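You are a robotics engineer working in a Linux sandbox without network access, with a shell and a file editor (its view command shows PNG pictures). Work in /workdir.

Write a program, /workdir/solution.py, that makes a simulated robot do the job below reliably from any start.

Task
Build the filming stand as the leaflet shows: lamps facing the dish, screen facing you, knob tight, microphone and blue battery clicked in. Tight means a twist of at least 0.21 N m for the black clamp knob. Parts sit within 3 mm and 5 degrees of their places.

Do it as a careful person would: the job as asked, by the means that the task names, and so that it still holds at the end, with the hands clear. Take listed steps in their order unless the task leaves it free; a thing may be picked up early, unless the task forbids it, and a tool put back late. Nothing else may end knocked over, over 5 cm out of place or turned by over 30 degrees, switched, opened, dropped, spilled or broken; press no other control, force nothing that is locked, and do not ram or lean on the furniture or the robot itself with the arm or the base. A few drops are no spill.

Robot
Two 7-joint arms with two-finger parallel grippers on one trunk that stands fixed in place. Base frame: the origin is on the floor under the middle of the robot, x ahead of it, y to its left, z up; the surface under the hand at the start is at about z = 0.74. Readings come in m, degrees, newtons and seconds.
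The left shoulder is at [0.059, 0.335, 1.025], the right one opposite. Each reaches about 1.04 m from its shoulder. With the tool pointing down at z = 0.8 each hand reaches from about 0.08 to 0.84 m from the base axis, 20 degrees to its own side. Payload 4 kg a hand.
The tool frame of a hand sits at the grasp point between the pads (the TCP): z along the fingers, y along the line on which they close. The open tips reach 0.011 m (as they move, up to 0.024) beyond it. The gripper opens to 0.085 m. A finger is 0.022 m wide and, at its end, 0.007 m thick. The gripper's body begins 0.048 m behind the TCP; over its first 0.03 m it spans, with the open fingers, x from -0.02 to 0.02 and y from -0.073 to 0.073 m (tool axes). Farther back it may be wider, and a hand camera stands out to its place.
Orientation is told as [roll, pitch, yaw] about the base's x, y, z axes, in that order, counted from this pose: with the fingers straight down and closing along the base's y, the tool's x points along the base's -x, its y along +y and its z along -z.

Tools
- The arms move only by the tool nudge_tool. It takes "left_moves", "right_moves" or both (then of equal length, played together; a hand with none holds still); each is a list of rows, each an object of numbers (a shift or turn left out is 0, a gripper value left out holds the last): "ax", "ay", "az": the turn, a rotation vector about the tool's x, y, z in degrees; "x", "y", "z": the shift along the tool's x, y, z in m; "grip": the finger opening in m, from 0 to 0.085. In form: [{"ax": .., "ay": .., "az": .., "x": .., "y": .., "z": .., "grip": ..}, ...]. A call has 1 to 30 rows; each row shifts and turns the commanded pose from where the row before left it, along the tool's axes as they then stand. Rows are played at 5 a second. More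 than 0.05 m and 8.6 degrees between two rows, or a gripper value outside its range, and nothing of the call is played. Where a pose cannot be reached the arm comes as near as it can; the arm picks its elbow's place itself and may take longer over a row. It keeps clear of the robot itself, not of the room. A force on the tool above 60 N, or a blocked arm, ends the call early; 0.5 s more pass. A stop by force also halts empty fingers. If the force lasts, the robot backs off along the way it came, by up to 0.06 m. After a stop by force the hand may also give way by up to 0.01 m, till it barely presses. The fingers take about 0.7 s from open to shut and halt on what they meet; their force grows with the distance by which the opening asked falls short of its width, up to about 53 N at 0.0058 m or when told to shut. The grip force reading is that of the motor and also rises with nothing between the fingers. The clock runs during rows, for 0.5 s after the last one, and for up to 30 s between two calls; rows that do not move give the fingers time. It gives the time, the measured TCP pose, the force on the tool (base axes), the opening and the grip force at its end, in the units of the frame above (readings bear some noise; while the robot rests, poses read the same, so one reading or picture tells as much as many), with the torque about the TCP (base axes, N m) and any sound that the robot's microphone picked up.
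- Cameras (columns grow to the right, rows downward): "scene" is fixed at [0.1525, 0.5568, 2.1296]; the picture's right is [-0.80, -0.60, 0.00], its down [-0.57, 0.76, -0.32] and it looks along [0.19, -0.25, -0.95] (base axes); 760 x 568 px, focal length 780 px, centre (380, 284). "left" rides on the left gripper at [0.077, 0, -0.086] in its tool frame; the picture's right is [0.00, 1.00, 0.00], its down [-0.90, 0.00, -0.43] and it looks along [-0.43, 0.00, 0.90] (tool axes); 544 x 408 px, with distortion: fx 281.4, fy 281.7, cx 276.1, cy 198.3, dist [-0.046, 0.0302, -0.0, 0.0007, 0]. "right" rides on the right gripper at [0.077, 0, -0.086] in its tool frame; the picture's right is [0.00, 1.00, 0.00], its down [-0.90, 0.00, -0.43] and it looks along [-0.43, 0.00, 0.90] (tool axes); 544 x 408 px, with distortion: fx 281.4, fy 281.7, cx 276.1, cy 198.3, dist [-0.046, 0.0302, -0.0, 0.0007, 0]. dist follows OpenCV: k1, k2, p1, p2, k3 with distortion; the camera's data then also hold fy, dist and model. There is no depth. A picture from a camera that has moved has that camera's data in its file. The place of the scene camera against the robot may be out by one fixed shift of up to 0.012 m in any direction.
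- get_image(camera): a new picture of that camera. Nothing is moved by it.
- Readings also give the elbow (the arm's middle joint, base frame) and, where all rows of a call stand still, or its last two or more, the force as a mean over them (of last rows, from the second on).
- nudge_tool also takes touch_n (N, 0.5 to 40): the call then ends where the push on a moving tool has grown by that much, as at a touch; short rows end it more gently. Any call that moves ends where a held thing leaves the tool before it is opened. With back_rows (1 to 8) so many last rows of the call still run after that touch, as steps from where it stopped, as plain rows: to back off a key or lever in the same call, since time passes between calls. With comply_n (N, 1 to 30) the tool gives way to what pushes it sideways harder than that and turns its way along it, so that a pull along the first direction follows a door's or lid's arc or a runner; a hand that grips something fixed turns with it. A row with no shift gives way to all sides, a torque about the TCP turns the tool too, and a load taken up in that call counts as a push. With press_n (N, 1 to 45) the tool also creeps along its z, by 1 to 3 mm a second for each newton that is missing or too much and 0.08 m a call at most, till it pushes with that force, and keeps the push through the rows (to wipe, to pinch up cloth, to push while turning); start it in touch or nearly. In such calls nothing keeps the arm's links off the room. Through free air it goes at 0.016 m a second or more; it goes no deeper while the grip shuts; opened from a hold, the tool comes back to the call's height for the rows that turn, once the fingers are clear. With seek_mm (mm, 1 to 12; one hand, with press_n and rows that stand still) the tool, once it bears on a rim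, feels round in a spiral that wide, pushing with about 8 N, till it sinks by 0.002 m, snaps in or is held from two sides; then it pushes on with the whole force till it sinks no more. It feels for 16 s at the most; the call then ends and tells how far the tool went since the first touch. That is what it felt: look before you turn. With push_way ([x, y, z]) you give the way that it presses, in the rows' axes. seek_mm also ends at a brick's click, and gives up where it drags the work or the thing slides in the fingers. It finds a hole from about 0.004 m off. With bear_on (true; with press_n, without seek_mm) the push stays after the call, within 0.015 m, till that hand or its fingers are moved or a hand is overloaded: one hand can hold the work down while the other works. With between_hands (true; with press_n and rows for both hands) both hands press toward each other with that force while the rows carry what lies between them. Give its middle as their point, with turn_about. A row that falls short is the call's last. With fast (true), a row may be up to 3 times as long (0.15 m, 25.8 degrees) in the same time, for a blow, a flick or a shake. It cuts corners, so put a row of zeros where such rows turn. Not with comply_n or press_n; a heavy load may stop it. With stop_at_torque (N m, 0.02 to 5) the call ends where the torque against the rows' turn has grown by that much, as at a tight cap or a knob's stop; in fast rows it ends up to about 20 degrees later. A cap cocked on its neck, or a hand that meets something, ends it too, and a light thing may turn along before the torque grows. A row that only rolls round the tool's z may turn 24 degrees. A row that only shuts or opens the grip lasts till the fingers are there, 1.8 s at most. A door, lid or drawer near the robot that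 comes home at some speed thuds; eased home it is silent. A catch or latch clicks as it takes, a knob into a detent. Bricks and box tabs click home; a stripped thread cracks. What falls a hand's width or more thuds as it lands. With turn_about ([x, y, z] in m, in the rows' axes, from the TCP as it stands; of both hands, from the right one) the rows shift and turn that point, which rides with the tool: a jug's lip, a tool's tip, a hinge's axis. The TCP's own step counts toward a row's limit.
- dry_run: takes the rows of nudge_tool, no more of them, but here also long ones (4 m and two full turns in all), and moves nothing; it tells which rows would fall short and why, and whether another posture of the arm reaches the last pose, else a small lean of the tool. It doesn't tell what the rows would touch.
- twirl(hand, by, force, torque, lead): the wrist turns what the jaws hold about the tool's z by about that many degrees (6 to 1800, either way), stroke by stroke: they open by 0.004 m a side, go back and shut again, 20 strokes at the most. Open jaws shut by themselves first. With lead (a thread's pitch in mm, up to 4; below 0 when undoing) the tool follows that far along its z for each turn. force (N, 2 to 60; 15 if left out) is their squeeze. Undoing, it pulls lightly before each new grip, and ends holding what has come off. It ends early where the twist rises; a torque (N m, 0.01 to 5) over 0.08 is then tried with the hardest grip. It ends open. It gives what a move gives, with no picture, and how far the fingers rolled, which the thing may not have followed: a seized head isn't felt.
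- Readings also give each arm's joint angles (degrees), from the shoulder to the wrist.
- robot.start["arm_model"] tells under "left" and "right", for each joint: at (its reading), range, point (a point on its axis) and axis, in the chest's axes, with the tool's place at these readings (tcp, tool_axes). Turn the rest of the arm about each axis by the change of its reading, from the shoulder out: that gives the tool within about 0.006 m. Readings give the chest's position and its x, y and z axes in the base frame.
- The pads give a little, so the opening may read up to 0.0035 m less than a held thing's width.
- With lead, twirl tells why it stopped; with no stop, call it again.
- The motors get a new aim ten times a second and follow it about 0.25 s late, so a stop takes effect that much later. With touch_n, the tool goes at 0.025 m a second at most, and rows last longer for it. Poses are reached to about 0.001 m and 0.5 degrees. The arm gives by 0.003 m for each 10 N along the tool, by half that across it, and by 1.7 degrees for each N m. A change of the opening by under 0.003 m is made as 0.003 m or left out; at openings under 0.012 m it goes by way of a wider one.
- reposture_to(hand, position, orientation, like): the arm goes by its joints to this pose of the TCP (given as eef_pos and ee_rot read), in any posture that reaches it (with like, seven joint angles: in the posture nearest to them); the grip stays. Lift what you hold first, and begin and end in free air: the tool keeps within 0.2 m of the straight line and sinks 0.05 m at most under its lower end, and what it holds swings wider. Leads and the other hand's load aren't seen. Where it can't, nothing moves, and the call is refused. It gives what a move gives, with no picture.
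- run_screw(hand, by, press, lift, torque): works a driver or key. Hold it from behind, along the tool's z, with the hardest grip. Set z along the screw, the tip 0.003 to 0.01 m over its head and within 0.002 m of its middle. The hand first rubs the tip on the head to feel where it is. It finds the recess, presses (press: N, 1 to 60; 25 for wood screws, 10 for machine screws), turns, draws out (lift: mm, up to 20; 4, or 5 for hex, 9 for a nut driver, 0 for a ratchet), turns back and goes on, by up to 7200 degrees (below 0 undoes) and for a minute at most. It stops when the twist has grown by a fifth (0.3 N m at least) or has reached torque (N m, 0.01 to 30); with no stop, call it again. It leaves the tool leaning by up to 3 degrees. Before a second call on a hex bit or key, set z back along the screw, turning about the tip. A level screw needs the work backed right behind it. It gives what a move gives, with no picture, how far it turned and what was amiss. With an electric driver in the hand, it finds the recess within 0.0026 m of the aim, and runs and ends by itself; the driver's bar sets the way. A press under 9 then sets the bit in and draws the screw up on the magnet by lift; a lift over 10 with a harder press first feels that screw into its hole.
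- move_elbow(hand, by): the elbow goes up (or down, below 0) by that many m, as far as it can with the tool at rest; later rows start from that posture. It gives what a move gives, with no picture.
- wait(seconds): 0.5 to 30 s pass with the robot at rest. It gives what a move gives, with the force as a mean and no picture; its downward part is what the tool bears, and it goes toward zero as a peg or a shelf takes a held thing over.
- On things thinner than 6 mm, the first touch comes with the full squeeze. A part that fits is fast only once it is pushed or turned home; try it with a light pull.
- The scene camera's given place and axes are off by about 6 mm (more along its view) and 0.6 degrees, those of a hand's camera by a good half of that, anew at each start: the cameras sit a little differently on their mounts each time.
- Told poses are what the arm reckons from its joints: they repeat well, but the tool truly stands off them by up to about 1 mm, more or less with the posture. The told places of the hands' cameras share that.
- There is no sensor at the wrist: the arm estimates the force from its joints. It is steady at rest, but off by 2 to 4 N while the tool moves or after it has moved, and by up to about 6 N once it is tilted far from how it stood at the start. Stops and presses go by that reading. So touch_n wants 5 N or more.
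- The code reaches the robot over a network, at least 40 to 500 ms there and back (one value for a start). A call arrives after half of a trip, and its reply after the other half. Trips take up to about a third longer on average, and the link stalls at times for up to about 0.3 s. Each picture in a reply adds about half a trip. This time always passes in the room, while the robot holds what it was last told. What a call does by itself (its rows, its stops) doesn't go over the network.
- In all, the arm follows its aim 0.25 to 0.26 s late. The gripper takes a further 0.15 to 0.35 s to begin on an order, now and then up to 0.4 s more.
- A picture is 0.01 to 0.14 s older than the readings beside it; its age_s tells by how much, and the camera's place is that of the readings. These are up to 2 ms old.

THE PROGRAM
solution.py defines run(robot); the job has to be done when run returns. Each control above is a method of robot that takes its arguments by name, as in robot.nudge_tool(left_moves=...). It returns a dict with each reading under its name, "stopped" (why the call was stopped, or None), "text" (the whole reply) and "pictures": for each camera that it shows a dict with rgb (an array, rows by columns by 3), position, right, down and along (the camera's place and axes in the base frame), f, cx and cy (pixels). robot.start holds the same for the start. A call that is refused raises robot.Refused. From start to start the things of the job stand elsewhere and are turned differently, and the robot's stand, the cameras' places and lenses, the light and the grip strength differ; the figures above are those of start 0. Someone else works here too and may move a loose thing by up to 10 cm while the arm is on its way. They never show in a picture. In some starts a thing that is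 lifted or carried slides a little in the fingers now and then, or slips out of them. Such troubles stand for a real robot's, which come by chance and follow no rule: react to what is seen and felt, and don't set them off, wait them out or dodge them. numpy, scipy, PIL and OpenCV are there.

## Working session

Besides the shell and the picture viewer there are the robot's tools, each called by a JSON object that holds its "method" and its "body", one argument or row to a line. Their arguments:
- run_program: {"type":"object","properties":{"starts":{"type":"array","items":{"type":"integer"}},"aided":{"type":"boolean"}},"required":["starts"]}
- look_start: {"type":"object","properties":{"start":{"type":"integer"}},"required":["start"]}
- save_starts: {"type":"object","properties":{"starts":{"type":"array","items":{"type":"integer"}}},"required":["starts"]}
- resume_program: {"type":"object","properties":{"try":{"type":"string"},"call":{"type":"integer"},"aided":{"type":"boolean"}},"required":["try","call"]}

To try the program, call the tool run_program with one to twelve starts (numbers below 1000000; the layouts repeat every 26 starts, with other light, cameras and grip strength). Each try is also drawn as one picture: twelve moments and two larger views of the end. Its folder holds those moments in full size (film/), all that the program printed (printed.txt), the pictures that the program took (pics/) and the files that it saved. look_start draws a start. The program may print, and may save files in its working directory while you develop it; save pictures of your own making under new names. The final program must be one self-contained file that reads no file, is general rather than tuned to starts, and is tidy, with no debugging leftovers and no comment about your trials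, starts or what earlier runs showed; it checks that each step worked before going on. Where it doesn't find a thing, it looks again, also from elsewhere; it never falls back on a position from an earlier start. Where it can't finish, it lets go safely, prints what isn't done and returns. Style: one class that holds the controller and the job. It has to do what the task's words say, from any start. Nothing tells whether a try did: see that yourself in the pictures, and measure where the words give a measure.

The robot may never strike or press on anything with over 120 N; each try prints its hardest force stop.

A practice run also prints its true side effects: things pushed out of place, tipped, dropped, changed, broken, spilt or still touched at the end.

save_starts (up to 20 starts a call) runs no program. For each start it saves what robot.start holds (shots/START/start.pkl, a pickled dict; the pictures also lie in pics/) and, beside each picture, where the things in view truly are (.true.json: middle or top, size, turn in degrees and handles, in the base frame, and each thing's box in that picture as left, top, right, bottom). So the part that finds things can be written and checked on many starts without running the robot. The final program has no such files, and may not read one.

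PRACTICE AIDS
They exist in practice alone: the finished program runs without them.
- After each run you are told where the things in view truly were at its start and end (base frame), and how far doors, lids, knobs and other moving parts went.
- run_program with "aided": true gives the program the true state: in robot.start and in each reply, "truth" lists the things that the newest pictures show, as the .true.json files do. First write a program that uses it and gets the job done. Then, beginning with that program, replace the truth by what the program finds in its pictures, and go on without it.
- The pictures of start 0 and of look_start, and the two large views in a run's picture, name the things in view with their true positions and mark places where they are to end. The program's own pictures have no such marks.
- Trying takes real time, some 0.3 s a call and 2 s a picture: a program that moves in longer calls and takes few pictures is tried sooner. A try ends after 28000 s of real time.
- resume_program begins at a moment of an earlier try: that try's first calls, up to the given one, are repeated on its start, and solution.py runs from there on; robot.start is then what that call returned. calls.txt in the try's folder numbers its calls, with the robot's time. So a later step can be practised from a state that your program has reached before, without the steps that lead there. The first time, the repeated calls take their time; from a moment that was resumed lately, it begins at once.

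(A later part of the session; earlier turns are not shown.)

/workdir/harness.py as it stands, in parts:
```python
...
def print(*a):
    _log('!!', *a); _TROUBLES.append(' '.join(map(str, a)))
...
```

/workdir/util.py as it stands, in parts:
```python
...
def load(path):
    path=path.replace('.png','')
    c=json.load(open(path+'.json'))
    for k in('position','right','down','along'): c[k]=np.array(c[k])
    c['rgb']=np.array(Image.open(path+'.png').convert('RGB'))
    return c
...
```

{"method": "run_program", "body": {
  "starts": [105,107,109,111,112,122,124,126]
}}

```text
start 105: the program ran to its end; ended at 1212 s after 533 calls; force stops 0; side effects: fr mic is still touched; picture: runs/023_start105/film.png
truly, at the start (base frame, m): camera stand base middle [0.433, 0.077, 0.772], turned 7.0 degrees; small tasting dish middle [0.347, 0.257, 0.763], turned 82.0 degrees; white reflector card middle [0.519, 0.468, 0.79], turned -94.0 degrees; blue monitor middle [0.508, 0.314, 0.807], turned -94.0 degrees; white power bank middle [0.681, 0.346, 0.75], turned 89.0 degrees; square column middle [0.6, 0.493, 0.843], turned -94.0 degrees; red boom middle [0.437, 0.429, 0.766], turned -175.0 degrees; small black camera middle [0.442, -0.183, 0.773], turned 171.0 degrees; orange windshield middle [0.504, -0.41, 0.762], turned 34.0 degrees; lamp stalk middle [0.595, 0.408, 0.795], turned -94.0 degrees; grey lamp head middle [0.33, -0.17, 0.775], turned -5.0 degrees; yellow lamp battery middle [0.479, -0.048, 0.746], turned 1.0 degrees; lamp diffuser middle [0.593, -0.13, 0.781], turned -90.0 degrees; lamp stalk middle [0.591, 0.348, 0.795], turned -94.0 degrees; grey lamp head middle [0.364, -0.23, 0.775], turned 162.0 degrees; yellow lamp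 battery middle [0.62, -0.193, 0.77], turned -105.0 degrees
truly, at the end (base frame, m): camera stand base middle [0.433, 0.084, 0.772], turned -90.0 degrees; small tasting dish middle [0.404, 0.085, 0.768], turned -2.0 degrees; white reflector card middle [0.461, 0.085, 0.795], turned -90.0 degrees; blue monitor middle [0.505, 0.163, 0.812], turned -90.0 degrees; white power bank middle [0.505, 0.006, 0.797], turned -90.0 degrees; square column middle [0.503, 0.084, 0.848], turned -91.0 degrees; red boom middle [0.47, 0.085, 0.917], turned -91.0 degrees; small black camera middle [0.442, -0.183, 0.773], turned 171.0 degrees; orange windshield middle [0.504, -0.41, 0.762], turned 34.0 degrees; grey lamp head middle [0.404, 0.181, 0.85], turned 0.0 degrees; yellow lamp battery middle [0.404, -0.017, 0.873], turned -180.0 degrees; lamp diffuser middle [0.404, 0.169, 0.86], turned 0.0 degrees; grey lamp head middle [0.403, -0.012, 0.85], turned -179.0 degrees; yellow lamp battery middle [0.404, 0.186, 0.873], turned -180.0 degrees; lamp diffuser middle [0.403, 0.0, 0.86], turned 1.0 degrees; black clamp knob middle [0.503, 0.084, 0.943], turned 9.0 degrees
microphone: reposture_to was refused: it found no way there; nothing moved
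reposture_to was refused: it found no way there; nothing moved
reposture_to was refused: it found no way there; nothing moved
reposture_to was refused: it found no way there; nothing moved
reposture_to was refused: it found no way there; nothing moved
reposture_to was refused: it found no way there; nothing moved
Not done: microphone, camera, windshield, blue battery
troubles=12 calls=533 t=1211 real=1222 cpu=84

start 107: the program ran to its end; ended at 1530 s after 901 calls; force stops 0; side effects: none; picture: runs/023_start107/film.png
truly, at the start (base frame, m): camera stand base middle [0.668, 0.08, 0.772], turned -90.0 degrees; small tasting dish middle [0.487, 0.265, 0.763], turned -64.0 degrees; white reflector card middle [0.668, 0.465, 0.79], turned -90.0 degrees; blue monitor middle [0.668, 0.31, 0.807], turned -90.0 degrees; white power bank middle [0.802, 0.561, 0.782], turned -31.0 degrees; square column middle [0.748, 0.495, 0.843], turned -90.0 degrees; red boom middle [0.582, 0.437, 0.766], turned -14.0 degrees; small black camera middle [0.615, -0.449, 0.76], turned 156.0 degrees; orange windshield middle [0.565, -0.455, 0.759], turned -169.0 degrees; lamp stalk middle [0.748, 0.41, 0.795], turned -90.0 degrees; grey lamp head middle [0.552, -0.104, 0.775], turned -128.0 degrees; yellow lamp battery middle [0.783, -0.408, 0.76], turned -58.0 degrees; lamp diffuser middle [0.734, -0.134, 0.781], turned -86.0 degrees; lamp stalk middle [0.748, 0.35, 0.795], turned -90.0 degrees; grey lamp head middle [0.449, -0.292, 0.77], turned -118.0 degrees; yellow lamp battery middle [0.487, -0.185, 0.77], turned -149.0 degrees
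truly, at the end (base frame, m): camera stand base middle [0.549, 0.076, 0.772], turned -91.0 degrees; small tasting dish middle [0.519, 0.076, 0.768], turned -137.0 degrees; white reflector card middle [0.577, 0.076, 0.795], turned -91.0 degrees; blue monitor middle [0.621, 0.154, 0.812], turned -91.0 degrees; white power bank middle [0.802, 0.561, 0.782], turned -31.0 degrees; square column middle [0.748, 0.495, 0.843], turned -90.0 degrees; red boom middle [0.582, 0.437, 0.766], turned -14.0 degrees; small black camera middle [0.615, -0.449, 0.76], turned 156.0 degrees; orange windshield middle [0.565, -0.455, 0.759], turned -169.0 degrees; lamp stalk middle [0.748, 0.41, 0.795], turned -90.0 degrees; grey lamp head middle [0.552, -0.104, 0.775], turned -128.0 degrees; yellow lamp battery middle [0.783, -0.408, 0.76], turned -58.0 degrees; lamp diffuser middle [0.734, -0.134, 0.781], turned -86.0 degrees; lamp stalk middle [0.748, 0.35, 0.795], turned -90.0 degrees; grey lamp head middle [0.449, -0.292, 0.77], turned -118.0 degrees; yellow lamp battery middle [0.487, -0.185, 0.77], turned -149.0 degrees
power bank: the power bank is nowhere to be seen
power bank: the power bank is nowhere to be seen
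power bank: the power bank is nowhere to be seen
power bank: the power bank is nowhere to be seen
power bank: the power bank is nowhere to be seen
gave up on the power bank
Not done: power bank, left stalk, right stalk, left lamp, right lamp, left diffuser, right diffuser, left lamp
troubles=9 calls=901 t=1530 real=1368 cpu=292

start 109: the program ran to its end; ended at 1939 s after 811 calls; force stops 0; side effects: none; picture: runs/023_start109/film.png
truly, at the start (base frame, m): camera stand base middle [0.572, 0.072, 0.772], turned -92.0 degrees; small tasting dish middle [0.458, 0.259, 0.763], turned 65.0 degrees; white reflector card middle [0.568, 0.465, 0.79], turned -90.0 degrees; blue monitor middle [0.568, 0.31, 0.807], turned -90.0 degrees; white power bank middle [0.648, 0.275, 0.792], turned -90.0 degrees; square column middle [0.648, 0.495, 0.843], turned -90.0 degrees; red boom middle [0.466, 0.42, 0.766], turned -23.0 degrees; small black camera middle [0.352, -0.414, 0.766], turned -158.0 degrees; orange windshield middle [0.651, -0.288, 0.768], turned 170.0 degrees; lamp stalk middle [0.648, 0.41, 0.795], turned -90.0 degrees; grey lamp head middle [0.396, -0.127, 0.775], turned -179.0 degrees; yellow lamp battery middle [0.496, -0.428, 0.755], turned -95.0 degrees; lamp diffuser middle [0.636, -0.133, 0.781], turned -89.0 degrees; lamp stalk middle [0.648, 0.35, 0.795], turned -90.0 degrees; grey lamp head middle [0.582, -0.364, 0.775], turned -118.0 degrees; yellow lamp battery middle [0.593, -0.236, 0.77], turned -44.0 degrees
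truly, at the end (base frame, m): camera stand base middle [0.489, 0.066, 0.772], turned -92.0 degrees; small tasting dish middle [0.46, 0.067, 0.768], turned -4.0 degrees; white reflector card middle [0.516, 0.065, 0.795], turned -92.0 degrees; blue monitor middle [0.565, 0.14, 0.812], turned -92.0 degrees; white power bank middle [0.558, -0.015, 0.797], turned -92.0 degrees; red boom middle [0.526, 0.065, 0.917], turned -93.0 degrees; small black camera middle [0.459, 0.069, 0.929], turned 87.0 degrees; orange windshield middle [0.604, 0.061, 0.973], turned -13.0 degrees; grey lamp head middle [0.463, 0.164, 0.85], turned -5.0 degrees; yellow lamp battery middle [0.456, -0.035, 0.873], turned -3.0 degrees; lamp diffuser middle [0.456, -0.017, 0.86], turned -3.0 degrees; grey lamp head middle [0.456, -0.03, 0.85], turned 177.0 degrees; yellow lamp battery middle [0.464, 0.169, 0.873], turned -5.0 degrees; lamp diffuser middle [0.462, 0.152, 0.86], turned 175.0 degrees; black clamp knob middle [0.558, 0.063, 0.943], turned 10.0 degrees; blue camera battery middle [0.459, 0.069, 0.951], turned -93.0 degrees
base: the base is not as it was
left lamp: the head does not go into its seat
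right lamp battery: the yellow battery slipped out of the right hand
windshield: the right hand did not get hold of the windshield
windshield: the right hand did not arrive: stopped in row 2 (right hand): the held thing left the tool; the co
gave up on the blue battery
Not done: blue battery
troubles=14 calls=811 t=1938 real=2047 cpu=101

start 111: the program ran to its end; ended at 1749 s after 705 calls; force stops 0; side effects: none; picture: runs/023_start111/film.png
truly, at the start (base frame, m): camera stand base middle [0.647, 0.043, 0.772], turned -90.0 degrees; small tasting dish middle [0.49, 0.232, 0.763], turned -94.0 degrees; white reflector card middle [0.668, 0.415, 0.79], turned -90.0 degrees; blue monitor middle [0.668, 0.26, 0.807], turned -90.0 degrees; white power bank middle [0.748, 0.225, 0.792], turned -90.0 degrees; square column middle [0.748, 0.445, 0.843], turned -90.0 degrees; red boom middle [0.542, 0.467, 0.766], turned 83.0 degrees; small black camera middle [0.617, -0.415, 0.774], turned -155.0 degrees; orange windshield middle [0.695, -0.438, 0.768], turned 19.0 degrees; lamp stalk middle [0.748, 0.36, 0.795], turned -90.0 degrees; grey lamp head middle [0.614, -0.207, 0.775], turned 101.0 degrees; yellow lamp battery middle [0.762, -0.301, 0.77], turned 78.0 degrees; lamp diffuser middle [0.735, -0.195, 0.781], turned -90.0 degrees; lamp stalk middle [0.748, 0.3, 0.795], turned -90.0 degrees; grey lamp head middle [0.477, -0.307, 0.775], turned 107.0 degrees; yellow lamp battery middle [0.779, -0.349, 0.77], turned 69.0 degrees
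truly, at the end (base frame, m): camera stand base middle [0.547, 0.027, 0.772], turned -90.0 degrees; small tasting dish middle [0.517, 0.027, 0.768], turned -19.0 degrees; white reflector card middle [0.575, 0.027, 0.795], turned -90.0 degrees; blue monitor middle [0.619, 0.104, 0.812], turned -90.0 degrees; white power bank middle [0.619, -0.052, 0.797], turned -90.0 degrees; square column middle [0.616, 0.026, 0.848], turned -90.0 degrees; red boom middle [0.583, 0.026, 0.917], turned -90.0 degrees; small black camera middle [0.516, 0.026, 0.929], turned -90.0 degrees; orange windshield middle [0.661, 0.026, 0.973], turned -33.0 degrees; grey lamp head middle [0.516, -0.07, 0.85], turned -180.0 degrees; yellow lamp battery middle [0.518, 0.128, 0.873], turned 179.0 degrees; lamp diffuser middle [0.516, -0.057, 0.86], turned -180.0 degrees; grey lamp head middle [0.517, 0.123, 0.85], turned -1.0 degrees; yellow lamp battery middle [0.516, -0.074, 0.873], turned 0.0 degrees; lamp diffuser middle [0.517, 0.11, 0.86], turned -1.0 degrees; black clamp knob middle [0.615, 0.026, 0.943], turned 70.0 degrees
blue battery: the right hand did not get hold of the blue battery
blue battery: the right hand met something on its way down to the blue battery
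blue battery: the blue battery did not click
blue battery: the blue battery did not click
blue battery: the blue battery did not click
gave up on the blue battery
Not done: blue battery
troubles=9 calls=705 t=1749 real=1735 cpu=113

start 112: the program ran to its end; ended at 1412 s after 676 calls; force stops 0; side effects: none; picture: runs/023_start112/film.png
truly, at the start (base frame, m): camera stand base middle [0.567, -0.02, 0.772], turned -95.0 degrees; small tasting dish middle [0.424, 0.214, 0.763], turned 165.0 degrees; white reflector card middle [0.61, 0.365, 0.79], turned -91.0 degrees; blue monitor middle [0.608, 0.21, 0.807], turned -91.0 degrees; white power bank middle [0.751, 0.259, 0.782], turned 94.0 degrees; square column middle [0.69, 0.394, 0.843], turned -91.0 degrees; red boom middle [0.514, 0.323, 0.766], turned 179.0 degrees; small black camera middle [0.528, -0.333, 0.773], turned -75.0 degrees; orange windshield middle [0.641, -0.403, 0.768], turned -107.0 degrees; lamp stalk middle [0.689, 0.309, 0.795], turned -91.0 degrees; grey lamp head middle [0.562, -0.205, 0.775], turned 176.0 degrees; yellow lamp battery middle [0.417, -0.155, 0.76], turned 71.0 degrees; lamp diffuser middle [0.693, -0.23, 0.781], turned -90.0 degrees; lamp stalk middle [0.688, 0.249, 0.795], turned -91.0 degrees; grey lamp head middle [0.615, -0.528, 0.758], turned -13.0 degrees; yellow lamp battery middle [0.72, -0.533, 0.746], turned 170.0 degrees
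truly, at the end (base frame, m): camera stand base middle [0.526, -0.01, 0.772], turned -91.0 degrees; small tasting dish middle [0.497, -0.009, 0.768], turned 90.0 degrees; white reflector card middle [0.552, -0.01, 0.795], turned -91.0 degrees; blue monitor middle [0.599, 0.067, 0.812], turned -91.0 degrees; white power bank middle [0.597, -0.089, 0.797], turned 89.0 degrees; square column middle [0.596, -0.011, 0.848], turned -91.0 degrees; red boom middle [0.562, -0.01, 0.917], turned -91.0 degrees; small black camera middle [0.495, -0.01, 0.929], turned -91.0 degrees; orange windshield middle [0.642, -0.012, 0.973], turned -102.0 degrees; grey lamp head middle [0.497, 0.087, 0.85], turned -1.0 degrees; yellow lamp battery middle [0.497, 0.092, 0.873], turned -1.0 degrees; lamp diffuser middle [0.495, -0.094, 0.86], turned 0.0 degrees; grey lamp head middle [0.495, -0.106, 0.85], turned -180.0 degrees; yellow lamp battery middle [0.495, -0.111, 0.873], turned 0.0 degrees; lamp diffuser middle [0.497, 0.075, 0.86], turned -1.0 degrees; black clamp knob middle [0.595, -0.011, 0.943], turned -108.0 degrees
blue battery: reposture_to was refused: it found no way there; nothing moved
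reposture_to was refused: it found no way there; nothing moved
reposture_to was refused: it found no way there; nothing moved
blue battery: the blue battery did not click
blue battery: the blue battery did not click
gave up on the blue battery
Not done: blue battery
troubles=9 calls=676 t=1412 real=1464 cpu=84

start 122: the program ran to its end; ended at 1502 s after 707 calls; force stops 0; side effects: none; picture: runs/023_start122/film.png
truly, at the start (base frame, m): camera stand base middle [0.618, 0.032, 0.772], turned -92.0 degrees; small tasting dish middle [0.439, 0.187, 0.763], turned 162.0 degrees; white reflector card middle [0.618, 0.415, 0.79], turned -90.0 degrees; blue monitor middle [0.618, 0.26, 0.807], turned -90.0 degrees; white power bank middle [0.808, 0.299, 0.75], turned -95.0 degrees; square column middle [0.698, 0.445, 0.843], turned -90.0 degrees; red boom middle [0.502, 0.462, 0.766], turned 154.0 degrees; small black camera middle [0.585, -0.5, 0.76], turned 157.0 degrees; orange windshield middle [0.443, -0.198, 0.768], turned -165.0 degrees; lamp stalk middle [0.698, 0.36, 0.795], turned -90.0 degrees; grey lamp head middle [0.413, -0.101, 0.771], turned -43.0 degrees; yellow lamp battery middle [0.471, -0.355, 0.77], turned 67.0 degrees; lamp diffuser middle [0.693, -0.18, 0.781], turned -90.0 degrees; lamp stalk middle [0.698, 0.3, 0.795], turned -90.0 degrees; grey lamp head middle [0.772, -0.466, 0.758], turned -112.0 degrees; yellow lamp battery middle [0.45, -0.28, 0.77], turned 98.0 degrees
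truly, at the end (base frame, m): camera stand base middle [0.548, 0.026, 0.772], turned -90.0 degrees; small tasting dish middle [0.518, 0.026, 0.768], turned -129.0 degrees; white reflector card middle [0.574, 0.025, 0.795], turned -90.0 degrees; blue monitor middle [0.621, 0.104, 0.812], turned -90.0 degrees; white power bank middle [0.62, -0.053, 0.797], turned 89.0 degrees; square column middle [0.618, 0.026, 0.848], turned -90.0 degrees; red boom middle [0.584, 0.026, 0.917], turned -90.0 degrees; small black camera middle [0.517, 0.027, 0.929], turned 90.0 degrees; orange windshield middle [0.663, 0.026, 0.973], turned 130.0 degrees; lamp stalk middle [0.518, -0.074, 0.8], turned -90.0 degrees; grey lamp head middle [0.518, 0.123, 0.85], turned 0.0 degrees; yellow lamp battery middle [0.518, 0.127, 0.873], turned 0.0 degrees; lamp diffuser middle [0.517, -0.058, 0.86], turned -1.0 degrees; grey lamp head middle [0.518, -0.071, 0.85], turned 179.0 degrees; yellow lamp battery middle [0.518, -0.076, 0.873], turned -1.0 degrees; lamp diffuser middle [0.518, 0.11, 0.86], turned -180.0 degrees
blue battery: the blue battery did not click
blue battery: the blue battery did not click
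blue battery: the blue battery did not click
blue battery: the blue battery did not click
blue battery: the blue battery did not click
gave up on the blue battery
Not done: blue battery
troubles=9 calls=707 t=1502 real=1635 cpu=84

start 124: the program ran to its end; ended at 1663 s after 718 calls; force stops 0; side effects: none; picture: runs/023_start124/film.png
truly, at the start (base frame, m): camera stand base middle [0.58, 0.133, 0.772], turned -89.0 degrees; small tasting dish middle [0.415, 0.334, 0.76], turned -150.0 degrees; white reflector card middle [0.618, 0.515, 0.79], turned -90.0 degrees; blue monitor middle [0.618, 0.36, 0.807], turned -90.0 degrees; white power bank middle [0.762, 0.389, 0.782], turned -86.0 degrees; square column middle [0.698, 0.545, 0.843], turned -90.0 degrees; red boom middle [0.539, 0.431, 0.766], turned 9.0 degrees; small black camera middle [0.57, -0.107, 0.773], turned -106.0 degrees; orange windshield middle [0.486, -0.039, 0.768], turned -53.0 degrees; lamp stalk middle [0.698, 0.46, 0.795], turned -90.0 degrees; grey lamp head middle [0.487, -0.113, 0.775], turned 2.0 degrees; yellow lamp battery middle [0.452, -0.185, 0.77], turned -179.0 degrees; lamp diffuser middle [0.702, -0.078, 0.781], turned -89.0 degrees; lamp stalk middle [0.698, 0.4, 0.795], turned -90.0 degrees; grey lamp head middle [0.765, -0.13, 0.773], turned 138.0 degrees; yellow lamp battery middle [0.651, -0.377, 0.746], turned 17.0 degrees
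truly, at the end (base frame, m): camera stand base middle [0.523, 0.132, 0.772], turned -90.0 degrees; small tasting dish middle [0.493, 0.133, 0.768], turned 87.0 degrees; white reflector card middle [0.549, 0.132, 0.795], turned -90.0 degrees; blue monitor middle [0.595, 0.21, 0.812], turned -90.0 degrees; white power bank middle [0.595, 0.054, 0.797], turned -90.0 degrees; square column middle [0.592, 0.132, 0.848], turned -90.0 degrees; red boom middle [0.559, 0.132, 0.917], turned -90.0 degrees; small black camera middle [0.492, 0.131, 0.929], turned -90.0 degrees; orange windshield middle [0.638, 0.132, 0.973], turned -155.0 degrees; grey lamp head middle [0.493, 0.229, 0.85], turned 0.0 degrees; yellow lamp battery middle [0.493, 0.233, 0.873], turned 180.0 degrees; lamp diffuser middle [0.493, 0.048, 0.86], turned -179.0 degrees; grey lamp head middle [0.493, 0.036, 0.85], turned -179.0 degrees; yellow lamp battery middle [0.493, 0.031, 0.873], turned -178.0 degrees; lamp diffuser middle [0.494, 0.216, 0.86], turned 180.0 degrees; black clamp knob middle [0.591, 0.132, 0.943], turned -149.0 degrees
left stalk: the left hand did not arrive: it fell short
blue battery: the blue battery did not click
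blue battery: the blue battery did not click
blue battery: the blue battery did not click
blue battery: the blue battery did not click
gave up on the blue battery
Not done: blue battery
troubles=10 calls=718 t=1663 real=1756 cpu=88

start 126: the program ran to its end; ended at 1405 s after 659 calls; force stops 0; side effects: none; picture: runs/023_start126/film.png
truly, at the start (base frame, m): camera stand base middle [0.474, 0.074, 0.772], turned 164.0 degrees; small tasting dish middle [0.345, 0.269, 0.763], turned -123.0 degrees; white reflector card middle [0.518, 0.465, 0.79], turned -90.0 degrees; blue monitor middle [0.518, 0.31, 0.807], turned -90.0 degrees; white power bank middle [0.598, 0.275, 0.792], turned -90.0 degrees; square column middle [0.598, 0.495, 0.843], turned -90.0 degrees; red boom middle [0.458, 0.357, 0.766], turned -176.0 degrees; small black camera middle [0.59, -0.377, 0.773], turned 140.0 degrees; orange windshield middle [0.548, -0.232, 0.768], turned -131.0 degrees; lamp stalk middle [0.598, 0.41, 0.795], turned -90.0 degrees; grey lamp head middle [0.342, -0.116, 0.775], turned -46.0 degrees; yellow lamp battery middle [0.638, -0.122, 0.77], turned -165.0 degrees; lamp diffuser middle [0.593, -0.13, 0.781], turned -90.0 degrees; lamp stalk middle [0.598, 0.35, 0.795], turned -90.0 degrees; grey lamp head middle [0.366, -0.384, 0.775], turned 42.0 degrees; yellow lamp battery middle [0.472, -0.171, 0.77], turned -116.0 degrees
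truly, at the end (base frame, m): camera stand base middle [0.473, 0.08, 0.772], turned -90.0 degrees; small tasting dish middle [0.444, 0.08, 0.768], turned 142.0 degrees; white reflector card middle [0.501, 0.08, 0.795], turned -90.0 degrees; blue monitor middle [0.545, 0.157, 0.812], turned -90.0 degrees; white power bank middle [0.544, 0.001, 0.797], turned -90.0 degrees; square column middle [0.542, 0.079, 0.848], turned -90.0 degrees; red boom middle [0.509, 0.079, 0.917], turned -90.0 degrees; small black camera middle [0.441, 0.08, 0.929], turned 90.0 degrees; orange windshield middle [0.587, 0.078, 0.973], turned -101.0 degrees; lamp stalk middle [0.442, -0.02, 0.8], turned -91.0 degrees; grey lamp head middle [0.444, 0.176, 0.85], turned 0.0 degrees; yellow lamp battery middle [0.442, -0.022, 0.873], turned 179.0 degrees; lamp diffuser middle [0.442, -0.004, 0.86], turned -1.0 degrees; grey lamp head middle [0.442, -0.017, 0.85], turned 179.0 degrees; yellow lamp battery middle [0.444, 0.181, 0.873], turned 179.0 degrees; lamp diffuser middle [0.444, 0.164, 0.86], turned 0.0 degrees
windshield: the windshield slipped out of the right hand
windshield: the windshield slipped out of the right hand
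the right hand did not arrive: stopped in row 1 (right hand): the held thing left the tool; the commanded pose
windshield: the windshield slipped out of the right hand
windshield: the windshield slipped out of the left hand
windshield: the windshield slipped out of the right hand
The filming stand is built.
troubles=7 calls=659 t=1405 real=1451 cpu=94
```

```bash
cd /workdir && cat lg.sh raw.sh tr.sh; awk '/^===== blue battery/{f=1} f' runs/023_start122/log.txt | awk '/> insert/{g=1} g' | sed 's/ q=\[[^]]*\]//; s/  */ /g' | cut -c1-220 | head -70
```

```text
#!/bin/bash
# lg.sh run "step" [maxlines] : compact log of one step
awk -v s="===== $2 after" 'index($0,"=====")==1{p=(index($0,s)==1)} p' /workdir/runs/$1/log.txt | sed -E "s/\{'fast': True\}/F/; s/ q=\[[^]]*\]//; s/ +/ /g; s/\[ /[/g; s/\. / /g; s/\.\]/]/g; s/nudge //; s/the force on the tool changed by as much as was asked/touch/; s/'touch_n': /t/; s/-0\b/0/g; s/ t=[0-9]+//" | cut -c1-${W:-170} | head -${3:-60}
#!/bin/bash
# raw.sh run from to : log lines between two call numbers, with joints
awk -v a=$2 -v b=$3 '{ if (match($0,/#[0-9]+ /)) n=substr($0,RSTART+1,RLENGTH-2)+0; if (n>=a && n<=b) print }' /workdir/runs/$1/log.txt | sed -E "s/\{'fast': True\}/F/; s/ +/ /g; s/\[ /[/g; s/\. / /g; s/\.\]/]/g; s/nudge //; s/ t=[0-9]+//; s/(left|right) hand out of reach, approached as far as the arm can//; s/the force on the tool changed by as much as was asked/touch/; s/'touch_n': /t/; s/\{'position.*\]\}//" | cut -c1-${W:-260}
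#!/bin/bash
# tr.sh run "trouble text" before after : context of the first such trouble
grep -m${5:-1} -B${3:-10} -A${4:-3} "!! $2" /workdir/runs/$1/log.txt | sed -E "s/\{'fast': True\}/F/; s/ +/ /g; s/\[ /[/g; s/\. / /g; s/\.\]/]/g; s/nudge //; s/ t=[0-9]+//; s/(left|right) hand out of reach, approached as far as the arm can//; s/the force on the tool changed by as much as was asked.*/touch/; s/'touch_n': /t/; s/\{'position.*\]\}//; s/ \(1 is at the shoulder\)//" | cut -c1-${W:-230}
> insert left blue battery [516.4 25.7 932.8][ 0.1 -0.1 -90.5]
 #554 t=1238 nudge l n=19 p=[ 516.8 10.8 1017.2] r=[ 0. -0. -90.] F=[0.7 0. 0.9] w=9.9 g=46 
 #555 t=1240 move_ l n=0 {'by': 0.3} p=[ 516.9 11. 1017.1] r=[ 0. -0. -90.] F=[ 1.6 -0.1 1.1] w=9.9 g=46 left hand out of reach, approached as far as the arm can: row 1
 ~ 0556_196_see_stand_base d=[-0.8 0.8 -0. ][ 0. -0. 0.2] due=773 e=0.56 c=0.87
 ~ 0556_197_see_stand_camera d=[-0.6 0.1 -0.1][ 0.1 -0.1 -0.3] due=492 e=0.68 c=0.93
 ~ 0556_198_see_held_bluebattery d=[ 0.5 -0. -0.2][-0. -1. -0.] due=102 e=0.69 c=0.62
 #557 t=1241 nudge l n=2 p=[ 517.3 27.1 1016.4] r=[ 0. 1. -91.] F=[0.5 0.5 1.8] w=9.9 g=46 
 #558 t=1242 nudge l n=3 {'touch_n': 8} p=[ 516.9 27.1 1008. ] r=[ 0. 0. -90.] F=[-0.4 0.8 0.6] w=9.9 g=45 
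 ~ 0559_199_see_stand_base d=[-0.2 0.2 -0. ][ 0. -0. -0.1] due=1045 e=0.56 c=0.80
 ~ 0559_200_see_stand_camera d=[ 0.2 0. -0.1][ 0. -0.1 0.1] due=336 e=0.70 c=0.91
 > look_across left blue battery
 #560 t=1244 nudge r n=2 p=[ 411.7 -498.8 1072.4] r=[ -0. 0. -90.] F=[-0.2 -0.8 0.7] w=85.3 g=0 
 #561 t=1248 nudge r n=13 {'fast': True} p=[ 429.3 23.5 1052. ] r=[ 12. -55. -15.] F=[1.5 0. 1.4] w=85.3 g=0 
 #563 t=1252 nudge r n=13 {'fast': True} p=[ 411.8 -498.6 1069.5] r=[ 0. 0. -90.] F=[1.4 0.4 1.8] w=85.3 g=0 
 ~ 0563_201_look_across_camera d=[ 0.6 -0.2 -0.1][ 0. -0. 0.] due=342 e=0.60 c=0.95
 < look_across cpu=0.2 (.)
 ~ 0563_202_see_held_bluebattery d=[-0.9 0.2 1.8][ 0.1 1.3 -0.1] due=207 e=0.63 c=0.82
 #564 t=1254 nudge l n=2 p=[ 517. 27.7 1003.5] r=[ 0. -0. -90.] F=[0.2 0.5 0.9] w=9.9 g=45 
 > press_in left blue battery [517.2 27.3 980.9][179.8 0.6 89.5] [-0. 0.01 1. ] 0.0000
 #565 t=1256 nudge l n=7 {'touch_n': 6} p=[516.7 26.7 983.2] r=[ 1. -1. -91.] F=[ 0. -0.2 1. ] w=9.9 g=46 STOP stopped in row 7 (left hand): the force on the tool changed by as much as was asked; the commanded pose now l
 #566 t=1257 nudge l n=2 {'touch_n': 11} p=[517.3 27.2 982.9] r=[ 0. -1. -91.] F=[-2.5 0. 7. ] w=9.9 g=46 
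 #567 t=1258 nudge l n=5 p=[517. 26.8 982.8] r=[ 0. -1. -91.] F=[-3.3 0.3 11.6] w=9.9 g=46 
 #568 t=1260 nudge l n=6 p=[516.9 26.7 982.6] r=[ 0. -1. -91.] F=[-5.5 0.7 18. ] w=9.9 g=46 
 #569 t=1262 nudge l n=6 p=[516.6 26.3 982.1] r=[ 0. -1. -91.] F=[-7.3 1.2 25.4] w=9.9 g=46 
 #570 t=1264 nudge l n=6 p=[516.1 25.7 981.7] r=[ 0. -1. -91.] F=[-8.6 1.8 30.8] w=9.9 g=46 
 #571 t=1266 nudge l n=6 p=[515.7 25.5 981.3] r=[ 0. -1. -91.] F=[-11.2 2.6 39.8] w=9.9 g=46 
 #572 t=1267 nudge l n=5 p=[515.5 24.9 981. ] r=[ 1. -1. -91.] F=[-12.1 2.9 44.1] w=9.9 g=46 
 #573 t=1270 nudge l n=10 p=[516.4 25. 981.7] r=[ 0. -1. -91.] F=[-7.5 0.9 26.2] w=9.9 g=46 
 < press_in cpu=0.0 True
#574 t=1272 nudge l n=2 p=[516.8 25.3 981.4] r=[ 0. -1. -91.] F=[-0.5 0.4 0.4] w=31.6 g=0 
#575 t=1273 nudge l n=3 p=[ 517.8 27.1 1005. ] r=[ -0. -1. -90.] F=[0. 1.4 0.3] w=31.6 g=0 
#576 t=1274 nudge l n=2 p=[ 516.3 24.1 1021.6] r=[ 0. -2. -91.] F=[ 1.8 0.4 -0.7] w=31.6 g=0 
> see_seated left blue battery@[516.9 24.1 933.4][ 0.5 -1.1 -90.9] blue battery
 #577 t=1276 nudge l n=2 p=[ 516.6 24.4 1021.5] r=[ 0. -2. -91.] F=[ 1.5 0.2 -0.1] w=85.3 g=0 
 ~ 0578_203_see_stand_base d=[-0.3 -0.3 0. ][ 0. -0. -0.] due=937 e=0.54 c=0.87
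 ~ 0578_204_see_stand_camera d=[ 1.5 0.2 -0.1][0.1 0.7 0. ] due=456 e=0.68 c=0.86
 ~ 0578_205_seated_bluebattery d=[-0.5 -0.1 0. ][0.1 3.1 0. ] due=89 e=0.66 c=0.97
< see_seated cpu=0.2 0.0000
> push_home blue battery@[517.3 26.2 932.6][ 0.5 3.5 -90.6] blue battery
 #579 t=1278 nudge l n=2 p=[ 516.6 24.4 1021.4] r=[ 0. -2. -91.] F=[ 1.5 0.3 -0.1] w=0.0 g=35 
 #580 t=1279 nudge l n=3 {'fast': True} p=[ 517.5 24.9 1015.8] r=[ 0. -0. -91.] F=[0.1 0.2 1.3] w=0.0 g=35 
 #581 t=1280 nudge l n=2 p=[ 516.6 24.1 1000.5] r=[ -0. 0. -90.] F=[0.9 1.1 1.1] w=0.0 g=36 
 #582 t=1282 nudge l n=4 {'touch_n': 10} p=[516.9 24.3 992. ] r=[ 0. -0. -91.] F=[0.3 1. 2.5] w=0.0 g=36 STOP stopped in row 4 (left hand): the force on the tool changed by as much as was asked; the commanded pose now li
 #583 t=1284 nudge l n=6 p=[516.8 24.2 991.7] r=[ 0. -0. -91.] F=[-0.9 1.4 9.4] w=0.0 g=36 
 #584 t=1286 nudge l n=6 p=[516.7 23.9 991.4] r=[ 0. -0. -91.] F=[-2.4 2.3 15.8] w=0.0 g=36 
 #585 t=1288 nudge l n=6 p=[516.4 23.6 991.1] r=[ 0. 0. -91.] F=[-5.3 3. 24.7] w=0.0 g=36 
 #586 t=1289 nudge l n=6 p=[516. 23.4 990.8] r=[ 1. -0. -90.] F=[-7. 3.8 30.7] w=0.0 g=36 
 #587 t=1291 nudge l n=6 p=[515.6 23. 990.5] r=[ 1. -0. -90.] F=[-9.5 4.8 39.6] w=0.0 g=36 
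 #588 t=1293 nudge l n=5 p=[515.6 22.9 990.4] r=[ 1. -0. -90.] F=[-11.4 5. 44.3] w=0.0 g=36 
 #589 t=1295 nudge l n=10 p=[516.1 23. 990.9] r=[ 1. 0. -91.] F=[-5.7 3.2 26.4] w=0.0 g=36 
 #590 t=1297 nudge l n=5 p=[ 517.3 24.3 1019.5] r=[ 0. 0. -91.] F=[0.2 0.1 1.3] w=0.0 g=36 
 #591 t=1298 nudge l n=3 p=[ 516.1 23.4 1036.3] r=[ 0. -0. -91.] F=[ 0.4 1.6 -0.2] w=0.0 g=35 
< push_home cpu=0.1 (left 0.0002)
> see_seated left blue battery@[517.3 26.2 932.6][ 0.5 3.5 -90.6] blue battery
 #592 t=1300 nudge l n=2 p=[ 515.9 22.7 1036. ] r=[ 1. 0. -91.] F=[0.1 1.1 1.3] w=84.7 g=0 
 ~ 0593_206_see_stand_base d=[ 0.1 0.2 -0. ][ 0. -0. 0.] due=964 e=0.54 c=0.83
 ~ 0593_207_see_stand_camera d=[ 0.2 0.1 -0.1][0. 0.4 0.1] due=434 e=0.66 c=0.84
 ~ 0593_208_seated_bluebattery d=[-0.5 0.1 0. ][-0.2 2.9 -0.2] due=82 e=0.60 c=0.97
< see_seated cpu=0.2 0.0000
!! blue battery: the blue battery did not click
> free_hand left
#594 t=1305 nudge l n=13 {'fast': True} p=[ 410.9 561.4 1069.7] r=[-0. 0. 90.] F=[ 0.3 -0.5 0.7] w=84.7 g=0 
#595 t=1308 move_ l n=0 {'by': 0.3} p=[ 411. 561.2 1068.9] r=[ 0. 0. 90.] F=[-0.1 0.7 0.4] w=84.7 g=0 left hand out of reach, approached as far as the arm can: row 1
> free_hand right
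> push_home blue battery@[517.7 25.6 932.5][ 0.2 3.7 -90.6] blue battery
 #596 t=1310 nudge r n=2 p=[ 411.8 -498.3 1069.6] r=[ 0. 0. -90.] F=[ 1.8 -2.5 1.4] w=0.0 g=24 
 #597 t=1313 nudge r n=10 {'fast': True} p=[ 517.3 23.5 1015.2] r=[ 0. -0. -90.] F=[ 0.3 -0.3 1.8] w=0.0 g=24 
 #598 t=1314 nudge r n=2 p=[ 518.2 23. 1000.8] r=[ -0. 0. -90.] F=[-0.4 -0.5 0.3] w=0.0 g=24 
 #599 t=1316 nudge r n=5 {'touch_n': 10} p=[517.6 24.3 991.1] r=[ 0. 0. -90.] F=[-1.6 -0.2 9.4] w=0.0 g=35 
 #600 t=1317 nudge r n=5 p=[517.2 24.2 990.8] r=[ 1. 0. -90.] F=[-1.1 0.2 13.5] w=0.0 g=36 
```

```bash
cd /workdir && cat src/b_parts.py; for r in 023_start126 021_start82; do awk '/^===== blue battery/{f=1} f' runs/$r/log.txt | awk '/> press_in/{g=1} g' | sed 's/ q=\[[^]]*\]//; s/  */ /g' | cut -c1-190 | head -16; done
```

```text
# ---------------------------------------------------------------------------------------------
# The kit.  Each shape stands on its origin as it does in the finished stand, its front toward -y.
# ---------------------------------------------------------------------------------------------

def board(paint, width, depth, top, sockets, lathes=()):
    """A plate with sockets given as (x, y, inner width, inner depth, wall, height)."""
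    walls = [block(w + 2 * wall, d + 2 * wall, top, height, x, y) for x, y, w, d, wall, height in sockets]
    holes = [block(w, d, top, height + 1, x, y) for x, y, w, d, _, height in sockets]
    return make_shape(paint, [block(width, depth, 0, top)] + walls, holes, lathes, step=4, floor=top)


def brick(paint, width, depth, height):
    return make_shape(paint, [block(width, depth, 0, height)], step=2 if height < 50 else 3,
                      folds=4 if width == depth else 2, reversible=True)


def easel(width, height):
    """A printed sheet of any colours, with the room that its stand takes up behind it."""
    shape = make_shape('white', [block(width, 4, 0, height)], step=5)
    shape.tones = np.ones_like(shape.tones)
    shape.solids = shape.hull = box_set([as_box(block(width + 4, 100, -2, height, 0, 47.9))])
    return shape


ROUND = 24


SHAPES = {
    'base': board('slate', 244, 200, 13.8, [
        (0, 70, 20.5, 20.5, 4.85, 65), (0, 26, 111.2, 5, 3.8, 29), (-78, 72, 61.2, 9.9, 3.8, 35),
        (78, 72, 57.1, 20.9, 3.8, 35), (-100, -30, 15, 15, 4.75, 40), (100, -30, 15, 15, 4.75, 40)],
        [lathe([(26, 15), (26, 19), (22.45, 19), (22.45, 15)], y=-30)]),
    'grey tray': board('grey', 317.7, 317.7, 10, [
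        (-105, 115, 22, 22, 4.8, 35), (-20, 115, 16.2, 16.2, 4.8, 30), (40, 115, 16.2, 16.2, 4.8, 30),
        (115, 115, 58, 22.2, 4.8, 22), (-75, 35, 112, 6, 4.8, 21), (80, 35, 62.2, 11.4, 4.8, 25)]),
    'beige tray': board('beige', 317.7, 317.7, 10, [
        (-100, 110, 50, 6, 4.8, 25), (-10, 110, 50, 6, 4.8, 25), (90, 110, 8, 8, 4.8, 25), (-100, 30, 32, 14, 4.8, 20),
        (-10, 30, 32, 14, 4.8, 20), (90, 30, 26, 12, 4.8, 20), (90, -40, 27, 27, 4.8, 20)]),
    'leaflet': easel(421, 297),
    'card': brick('white', 110, 4, 80),
    'dish': make_shape('green', lathes=[lathe([(0, 0), (21, 0), (28, 5), (31, 12), (33, 26), (30, 26), (28, 13), (20, 5), (0, 4)],
                                              cores=[(22, 0, 5), (30, 5, 12), (33, 12, 26)])], step=3, folds=ROUND),
    'monitor': make_shape('navy', [block(60, 9, 0, 115)], step=3, patches=[
        patch((0, -4.5, 68.6), (18, 0, 0), (0, 0, 18), 'lime', True), patch((0, -4.5, 20), (5.3, 0, 0), (0, 0, 5.3), 'red', True)]),
    'power bank': brick('white', 56, 20, 85),
    'stalk': brick('steel', 14, 14, 90),
    'head': make_shape('graphite', [block(56, 36, 0, 50)],
                       [block(49.1, 5.1, 4.5, 51, 0, -12.65), block(41, 8, 7, 51, 0, -15), block(31.1, 13, 28, 51, 0, 5),
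                        block(15, 15, -1, 20, 0, 3)], patches=[patch((0, -10.1, 28), (22, 0, 0), (0, 0, 20), 'cream')], step=2),
    'diffuser': brick('white', 48, 4, 62),
    'yellow battery': brick('yellow', 30, 12, 40),
    'column': make_shape('steel', [block(20, 20, 0, 170)], lathes=[lathe([(4, 170), (4, 186), (0, 186)], cores=[(4, 170, 186)])], step=3, folds=4),
    'boom': make_shape('red', [block(34, 77, 0, 32, 0, 54.5), block(21.7, 58.7, 16.5, 31.3, 0, -13.35), block(66, 49.6, 0, 31, 0, -67.5)],
                       [block(57.7, 41.8, 16, 33, 0, -67.5), block(29.4, 29.4, -1, 33, 0, -67.5), block(9.8, 9.8, -1, 33, 0, 32.5),
                        block(20.6, 20.6, -1, 24, 0, 32.5), block(6.9, 6.9, 16, 33, 0, 80.3)]),
    'knob': make_shape('charcoal', lathes=[lathe([(0, 0), (9, 0), (9, 6), (15.3, 6), (15.3, 20), (4.25, 20), (4.25, 17)],
                                              cores=[(9, 0, 6), (15.3, 6, 20)])], step=2, folds=ROUND),
    'microphone': make_shape('black', lathes=[lathe(
        [(0, 0), (1.8, 0), (3, 2.8), (3, 14), (8.9, 14), (8.9, 40), (9, 56), (6.9, 59), (0, 60)],
        ['steel'] * 3 + ['black'] * 2 + ['steel'] * 3, cores=[(3, 0, 14), (9, 14, 59)])], step=2, folds=ROUND),
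    'camera': make_shape('black', [block(56, 40, 12, 47)], [block(24.8, 11, 28, 48)], [lathe([(0, 0), (12, 0), (12, 12)], cores=[(12, 0, 12)])],
                         [patch((s * 20, s * 12, 47.3), (3.4, 0, 0), (0, 3.4, 0), 'red', True) for s in (-1, 1)], step=2, folds=2),
    'windshield': make_shape('orange', lathes=[lathe(
        [(9.5, 12), (9.5, 0), (16, 0), (16, 24.5), (15, 28.6), (12.2, 32.3), (8, 35), (3.3, 36.3), (0, 36.5)],
        cores=[(16, 0, 26), (12.5, 26, 32), (7, 32, 35.5)])], step=2, folds=ROUND),
    'blue battery': brick('blue', 24, 10, 34),
}
SHAPES['base'].handles = some(SHAPES['base'].handles, [1, 5, 6])  # it is moved by its square sockets
 > press_in left blue battery [440.6 85.4 983.7][-179.8 -15.2 -90.5] [-0.01 -0. 1. ] 0.0000
 #631 t=1340 nudge l n=7 {'touch_n': 6} p=[440.3 85.2 996.9] r=[-0. 15. 90.] F=[-0.7 0.7 3.2] w=9.9 g=52 STOP stopped in row 5 (left hand): the force on the tool changed by as much as was as
 #632 t=1358 nudge l n=1 {'press_n': 10, 'seek_mm': 3, 'push_way': [-0.26, -0.0, 0.96]} p=[441.5 85.5 991.1] r=[-0. 16. 88.] F=[-3.2 0.3 9.7] w=9.9 g=50 the left tool went since the first to
 #633 t=1359 nudge l n=3 {'touch_n': 11} p=[441.4 85.1 988.6] r=[-0. 15. 90.] F=[0. 0.4 4.2] w=9.9 g=51 STOP stopped in row 3 (left hand): the force on the tool changed by as much as was ask
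 #634 t=1361 nudge l n=5 p=[440.6 85.4 988.5] r=[-0. 15. 90.] F=[-0.8 -0.1 10. ] w=9.9 g=51 
 #635 t=1363 nudge l n=6 p=[440.4 85.3 988.2] r=[-0. 15. 90.] F=[-3.4 0.3 17.3] w=9.9 g=51 
 #636 t=1364 nudge l n=6 p=[440.2 84.9 987.6] r=[-0. 16. 90.] F=[-4.6 0.7 25.8] w=9.9 g=50 
 #637 t=1366 nudge l n=6 p=[439.9 84.5 986.4] r=[-0. 16. 90.] F=[-6.9 2.7 31.9] w=9.9 g=51 
 #638 t=1368 nudge l n=6 p=[439.8 84.2 982.3] r=[-1. 15. 90.] F=[-7.7 3.1 33.5] w=9.9 g=50 heard: snap
 #639 t=1370 nudge l n=8 p=[440.8 84.4 982.7] r=[-0. 15. 90.] F=[-4.1 1.6 19.7] w=9.9 g=51 
 < press_in cpu=0.0 True
#640 t=1372 nudge l n=2 p=[440.6 84.5 983.4] r=[-0. 15. 90.] F=[ 0.5 -0.4 3. ] w=31.5 g=0 
#641 t=1374 nudge l n=3 p=[ 441.3 85.9 1014.5] r=[ 0. 15. 90.] F=[ 0.8 -0.6 -0.3] w=31.5 g=0 
#642 t=1375 nudge l n=2 p=[ 440.8 84.1 1022.5] r=[-0. 15. 90.] F=[-0.6 0.2 0.5] w=31.5 g=0 
> see_seated left blue battery@[441.1 79.5 965.6][-179.5 -0. -90.3] blue battery
 #643 t=1376 nudge l n=2 p=[ 440.8 84. 1022.5] r=[-0. 15. 90.] F=[-0.6 0.1 0.6] w=84.7 g=0 
 > press_in left blue battery [441.9 -25. 980.6][179.4 -1.5 89.5] [-0.01 -0. 1. ] 0.0000
 #571 t=1299 nudge l n=7 {'touch_n': 6} p=[441.3 -24.9 998.5] r=[ 1. 2. -91.] F=[ 2.8 -1.6 0.8] w=10.0 g=46 STOP stopped in row 4 (left hand): the force on the tool changed by as much as was
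 #572 t=1316 nudge l n=1 {'press_n': 10, 'seek_mm': 3, 'push_way': [-0.02, -0.0, 1.0]} p=[440.6 -23.1 995.8] r=[ 1. 1. -90.] F=[ 1.3 -3.2 8.8] w=10.0 g=45 the left tool went since the first 
 #573 t=1317 nudge l n=5 {'touch_n': 11} p=[440.9 -23. 992.2] r=[ 1. 2. -91.] F=[ 5. -2. 4.1] w=10.0 g=46 STOP stopped in row 5 (left hand): the force on the tool changed by as much as was a
 #574 t=1319 nudge l n=6 p=[440.5 -22.7 992. ] r=[ 1. 1. -91.] F=[ 3.8 -1.8 9.3] w=10.0 g=46 
 #575 t=1321 nudge l n=6 p=[440.3 -22.6 991.5] r=[ 1. 1. -91.] F=[ 1.5 -1.1 17.5] w=10.0 g=46 
 #576 t=1323 nudge l n=6 p=[440. -23.2 991. ] r=[ 1. 1. -91.] F=[ 0.1 -0.5 25.2] w=10.0 g=46 
 #577 t=1325 nudge l n=6 p=[439.8 -23.7 990.2] r=[ 1. 1. -91.] F=[-1.9 -0.8 31.6] w=10.0 g=46 
 #578 t=1326 nudge l n=6 p=[440. -23.9 988.9] r=[ 1. 1. -91.] F=[-5.2 0. 37.9] w=10.0 g=46 
 #579 t=1328 nudge l n=5 p=[439.7 -23.8 984.8] r=[ 1. 1. -91.] F=[-6.1 -0.4 36.9] w=10.0 g=46 heard: snap
 #580 t=1330 nudge l n=9 p=[440.1 -23.4 985.3] r=[ 1. 1. -91.] F=[-1.3 -2.1 21.5] w=10.0 g=46 
 < press_in cpu=0.1 True
#581 t=1333 nudge l n=2 p=[440.8 -23. 986.3] r=[ 1. 1. -91.] F=[-0.8 -0.6 2.1] w=31.6 g=0 
#582 t=1334 nudge l n=3 p=[ 440.4 -21.9 1013.8] r=[ 0. 2. -91.] F=[ 1.1 -0.5 -0.5] w=31.6 g=0 
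#583 t=1335 nudge l n=2 p=[ 441.4 -23. 1025.6] r=[ 1. 0. -91.] F=[ 1.4 -0.3 0.2] w=31.6 g=0 
> see_seated left blue battery@[440.8 -23.6 931.6][ 0.9 -0.6 -91.2] blue battery
```

```bash
cd /workdir && cat tmp/ov.py; ls data | head -50; python -c "
import json
for s in (5,7,8,18,20,22,4,1,10,12,14,16):
    import glob
    seen={}
    for f in glob.glob(f'shots/{s}/pics/*.true.json'):
        d=json.load(open(f))
        for t in (d if isinstance(d,list) else d.get('things',d)):
            if 'blue camera' in str(t): seen=t
    print(s,seen)
"
```

```text
"""python tmp/ov.py run key key ... : overlays side by side (fit in green, start pose in 2nd row with -t)"""
import sys
from dev import *
r=sys.argv[1];keys=[k for k in sys.argv[2:] if k[0]!='-'];T=[];size=300
for k in keys:
    c=case(r,k)
    for v in c.views[:3]:
        T.append(tile(v,[(c.shape,c.pose)]+([k for k in c.known if np.linalg.norm(k[1][:3,3]-c.pose[:3,3])<0.15] if '-k' in sys.argv else []),size=size,zoom=0.7,gamma=0.7))
        if '-t' in sys.argv: T.append(tile(v,[(c.shape,c.t)],size=size,zoom=0.7,gamma=0.7))
save(T,min(len(T),4))
cal.pkl
corr_left8.pkl
corr_right8.pkl
hand8.pkl
lay.pkl
leaf.pkl
left8.pkl
right8.pkl
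5 {}
7 {}
8 {}
18 {}
20 {}
22 {}
4 {}
1 {}
10 {}
12 {}
14 {}
16 {}
```

```bash
cd /workdir && cat dev.py | head -80; ls runs/023_start122/ov | grep blue | grep pkl | head -20;  ls runs/023_start126/ov | grep blue | grep pkl
```

```text
import pickle,sys,time,glob,json,os
for f in sorted(glob.glob('/workdir/src/*.py')): exec(compile(open(f).read(),f,'exec'))
from PIL import Image
np.set_printoptions(precision=2,suppress=True,linewidth=150)
def show(t): return 'None' if t is None else f"{np.round(t[:3,3]*1000,1)} {np.round(Rotation.from_matrix(t[:3,:3]).as_euler('xyz',degrees=True),1)}"
def diff(a,b):
    d=inverse(a)@b; return f"{np.round(d[:3,3]*1000,1)}{np.round(np.degrees(rotation_vector(d[:3,:3])),1)}"
def brief(x): return 'None' if x is None else f"{show(x.pose)} due={x.due:.0f} e={x.edges:.2f} c={x.colours:.2f} ev={x.evidence:.0f} lead={getattr(x,'lead',9):.2f}"
class Unp(pickle.Unpickler):
    def persistent_load(self,k): return SHAPES[k]
def load(p): return Unp(open(p,'rb')).load()
def rundir(run): return run if '/' in run else '/workdir/runs/'+run
def state(run,name='base'): return Record(**load(f'{rundir(run)}/ck_{name}.pkl')[1])
def view(run,call,corr=None):
    e=pickle.load(open(glob.glob(f'{rundir(run)}/ov/v{call}*.pkl')[0],'rb'));v=make_view(e['picture'],e['hand'],e['tool'],e['blinds'],corr[e['hand']] if corr else e['correction']);v.call=call;v.truth=e['truth'];return v
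def views(run,lo=0,hi=9999,corr=None): return [view(run,os.path.basename(f)[1:-4],corr) for f in sorted(glob.glob(f'{rundir(run)}/ov/v*.pkl')) if lo<=int(os.path.basename(f)[1:5])<=hi]
def case(run,key):
    c=Record(**load(glob.glob(f'{rundir(run)}/ov/{key}*.pkl')[0]));c.views=[view(run,k) for k in c.views];return c
def draw(img,view,shape,t,others=(),col=(0,255,0),z=1,off=(0,0)):
    idx,w=visible_edges(view,shape,t,others)
    P=apply(t,shape.points[idx]);T=shape.tangents[idx]@t[:3,:3].T*shape.lengths[idx][:,None]*0.22
    a=(project(view,P-T)[0]-off+0.5)*z-0.5;b=(project(view,P+T)[0]-off+0.5)*z-0.5
    for p,q in zip(a,b): cv2.line(img,tuple((p*16).astype(int)),tuple((q*16).astype(int)),col,1,cv2.LINE_AA,4)
def tile(view,items,size=380,zoom=1.0,full=False,bare=False,gamma=1):
    if full:
        img=view.image.clip(0,255).astype(np.uint8).copy();z=1;off=np.zeros(2)
    else:
        sh,t=items[0];px=project(view,apply(t,sh.corners))[0].clip(0,view.size);c=(px.min(0)+px.max(0))/2;r=min(max((px.max(0)-px.min(0)).max()/2*1.15/zoom,20),272);z=size/(2*r);off=c-r
        M=np.array([[z,0,(-off[0]+0.5)*z-0.5],[0,z,(-off[1]+0.5)*z-0.5]])
        img=cv2.warpAffine(view.image,M,(size,size),flags=cv2.INTER_CUBIC).clip(0,255).astype(np.uint8)
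    if gamma!=1: img=(255*(img/255)**gamma).astype(np.uint8)
    for k,(sh,t) in enumerate([] if bare else items): draw(img,view,sh,t,items[:k]+items[k+1:],z=z,off=off,col=(0,255,0) if k==0 or full else (0,200,255))
    return np.ascontiguousarray(img[::-1,::-1])
def save(T,nc=4,name='/workdir/tmp/m.png'):
    T=list(T)
    while len(T)%nc:T.append(T[0]*0)
    Image.fromarray(np.vstack([np.hstack(T[i:i+nc]) for i in range(0,len(T),nc)])).save(name)
def items(st,*without): return [(t.shape,t.pose) for t in [*st.furniture.values(),*st.parts] if t.pose is not None and t.kind not in without]
NAMES={'camera stand base':'base','small tasting dish':'dish','white reflector card':'card','blue monitor':'monitor','white power bank':'power bank','square column':'column','red boom':'boom','small black camera':'camera','orange windshield':'windshield','lamp stalk':'stalk','grey lamp head':'head','yellow lamp battery':'yellow battery','lamp diffuser':'diffuser'}
def truths(s):
    seen={}
    for f in glob.glob(f'/workdir/shots/{s%26}/pics/*.true.json'):
        for t in json.load(open(f))['things']:
            if t['name'] in NAMES: seen[(NAMES[t['name']],tuple(t['centre']))]=dict(t,kind=NAMES[t['name']])
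    return list(seen.values())
0538_192_reach_round_bluebattery.pkl
0544_193_see_held_bluebattery.pkl
0547_194_see_held_bluebattery.pkl
0547_195_pass_over_bluebattery.pkl
0556_198_see_held_bluebattery.pkl
0563_202_see_held_bluebattery.pkl
0578_205_seated_bluebattery.pkl
0593_208_seated_bluebattery.pkl
0610_211_seated_bluebattery.pkl
0633_216_seated_bluebattery.pkl
0650_219_seated_bluebattery.pkl
0666_222_seated_bluebattery.pkl
0689_227_seated_bluebattery.pkl
0706_230_seated_bluebattery.pkl
0603_192_reach_round_bluebattery.pkl
0609_193_see_held_bluebattery.pkl
0612_194_see_held_bluebattery.pkl
0612_195_pass_over_bluebattery.pkl
0620_198_see_held_bluebattery.pkl
0629_202_see_held_bluebattery.pkl
0644_205_seated_bluebattery.pkl
0658_224_seated_bluebattery.pkl
```

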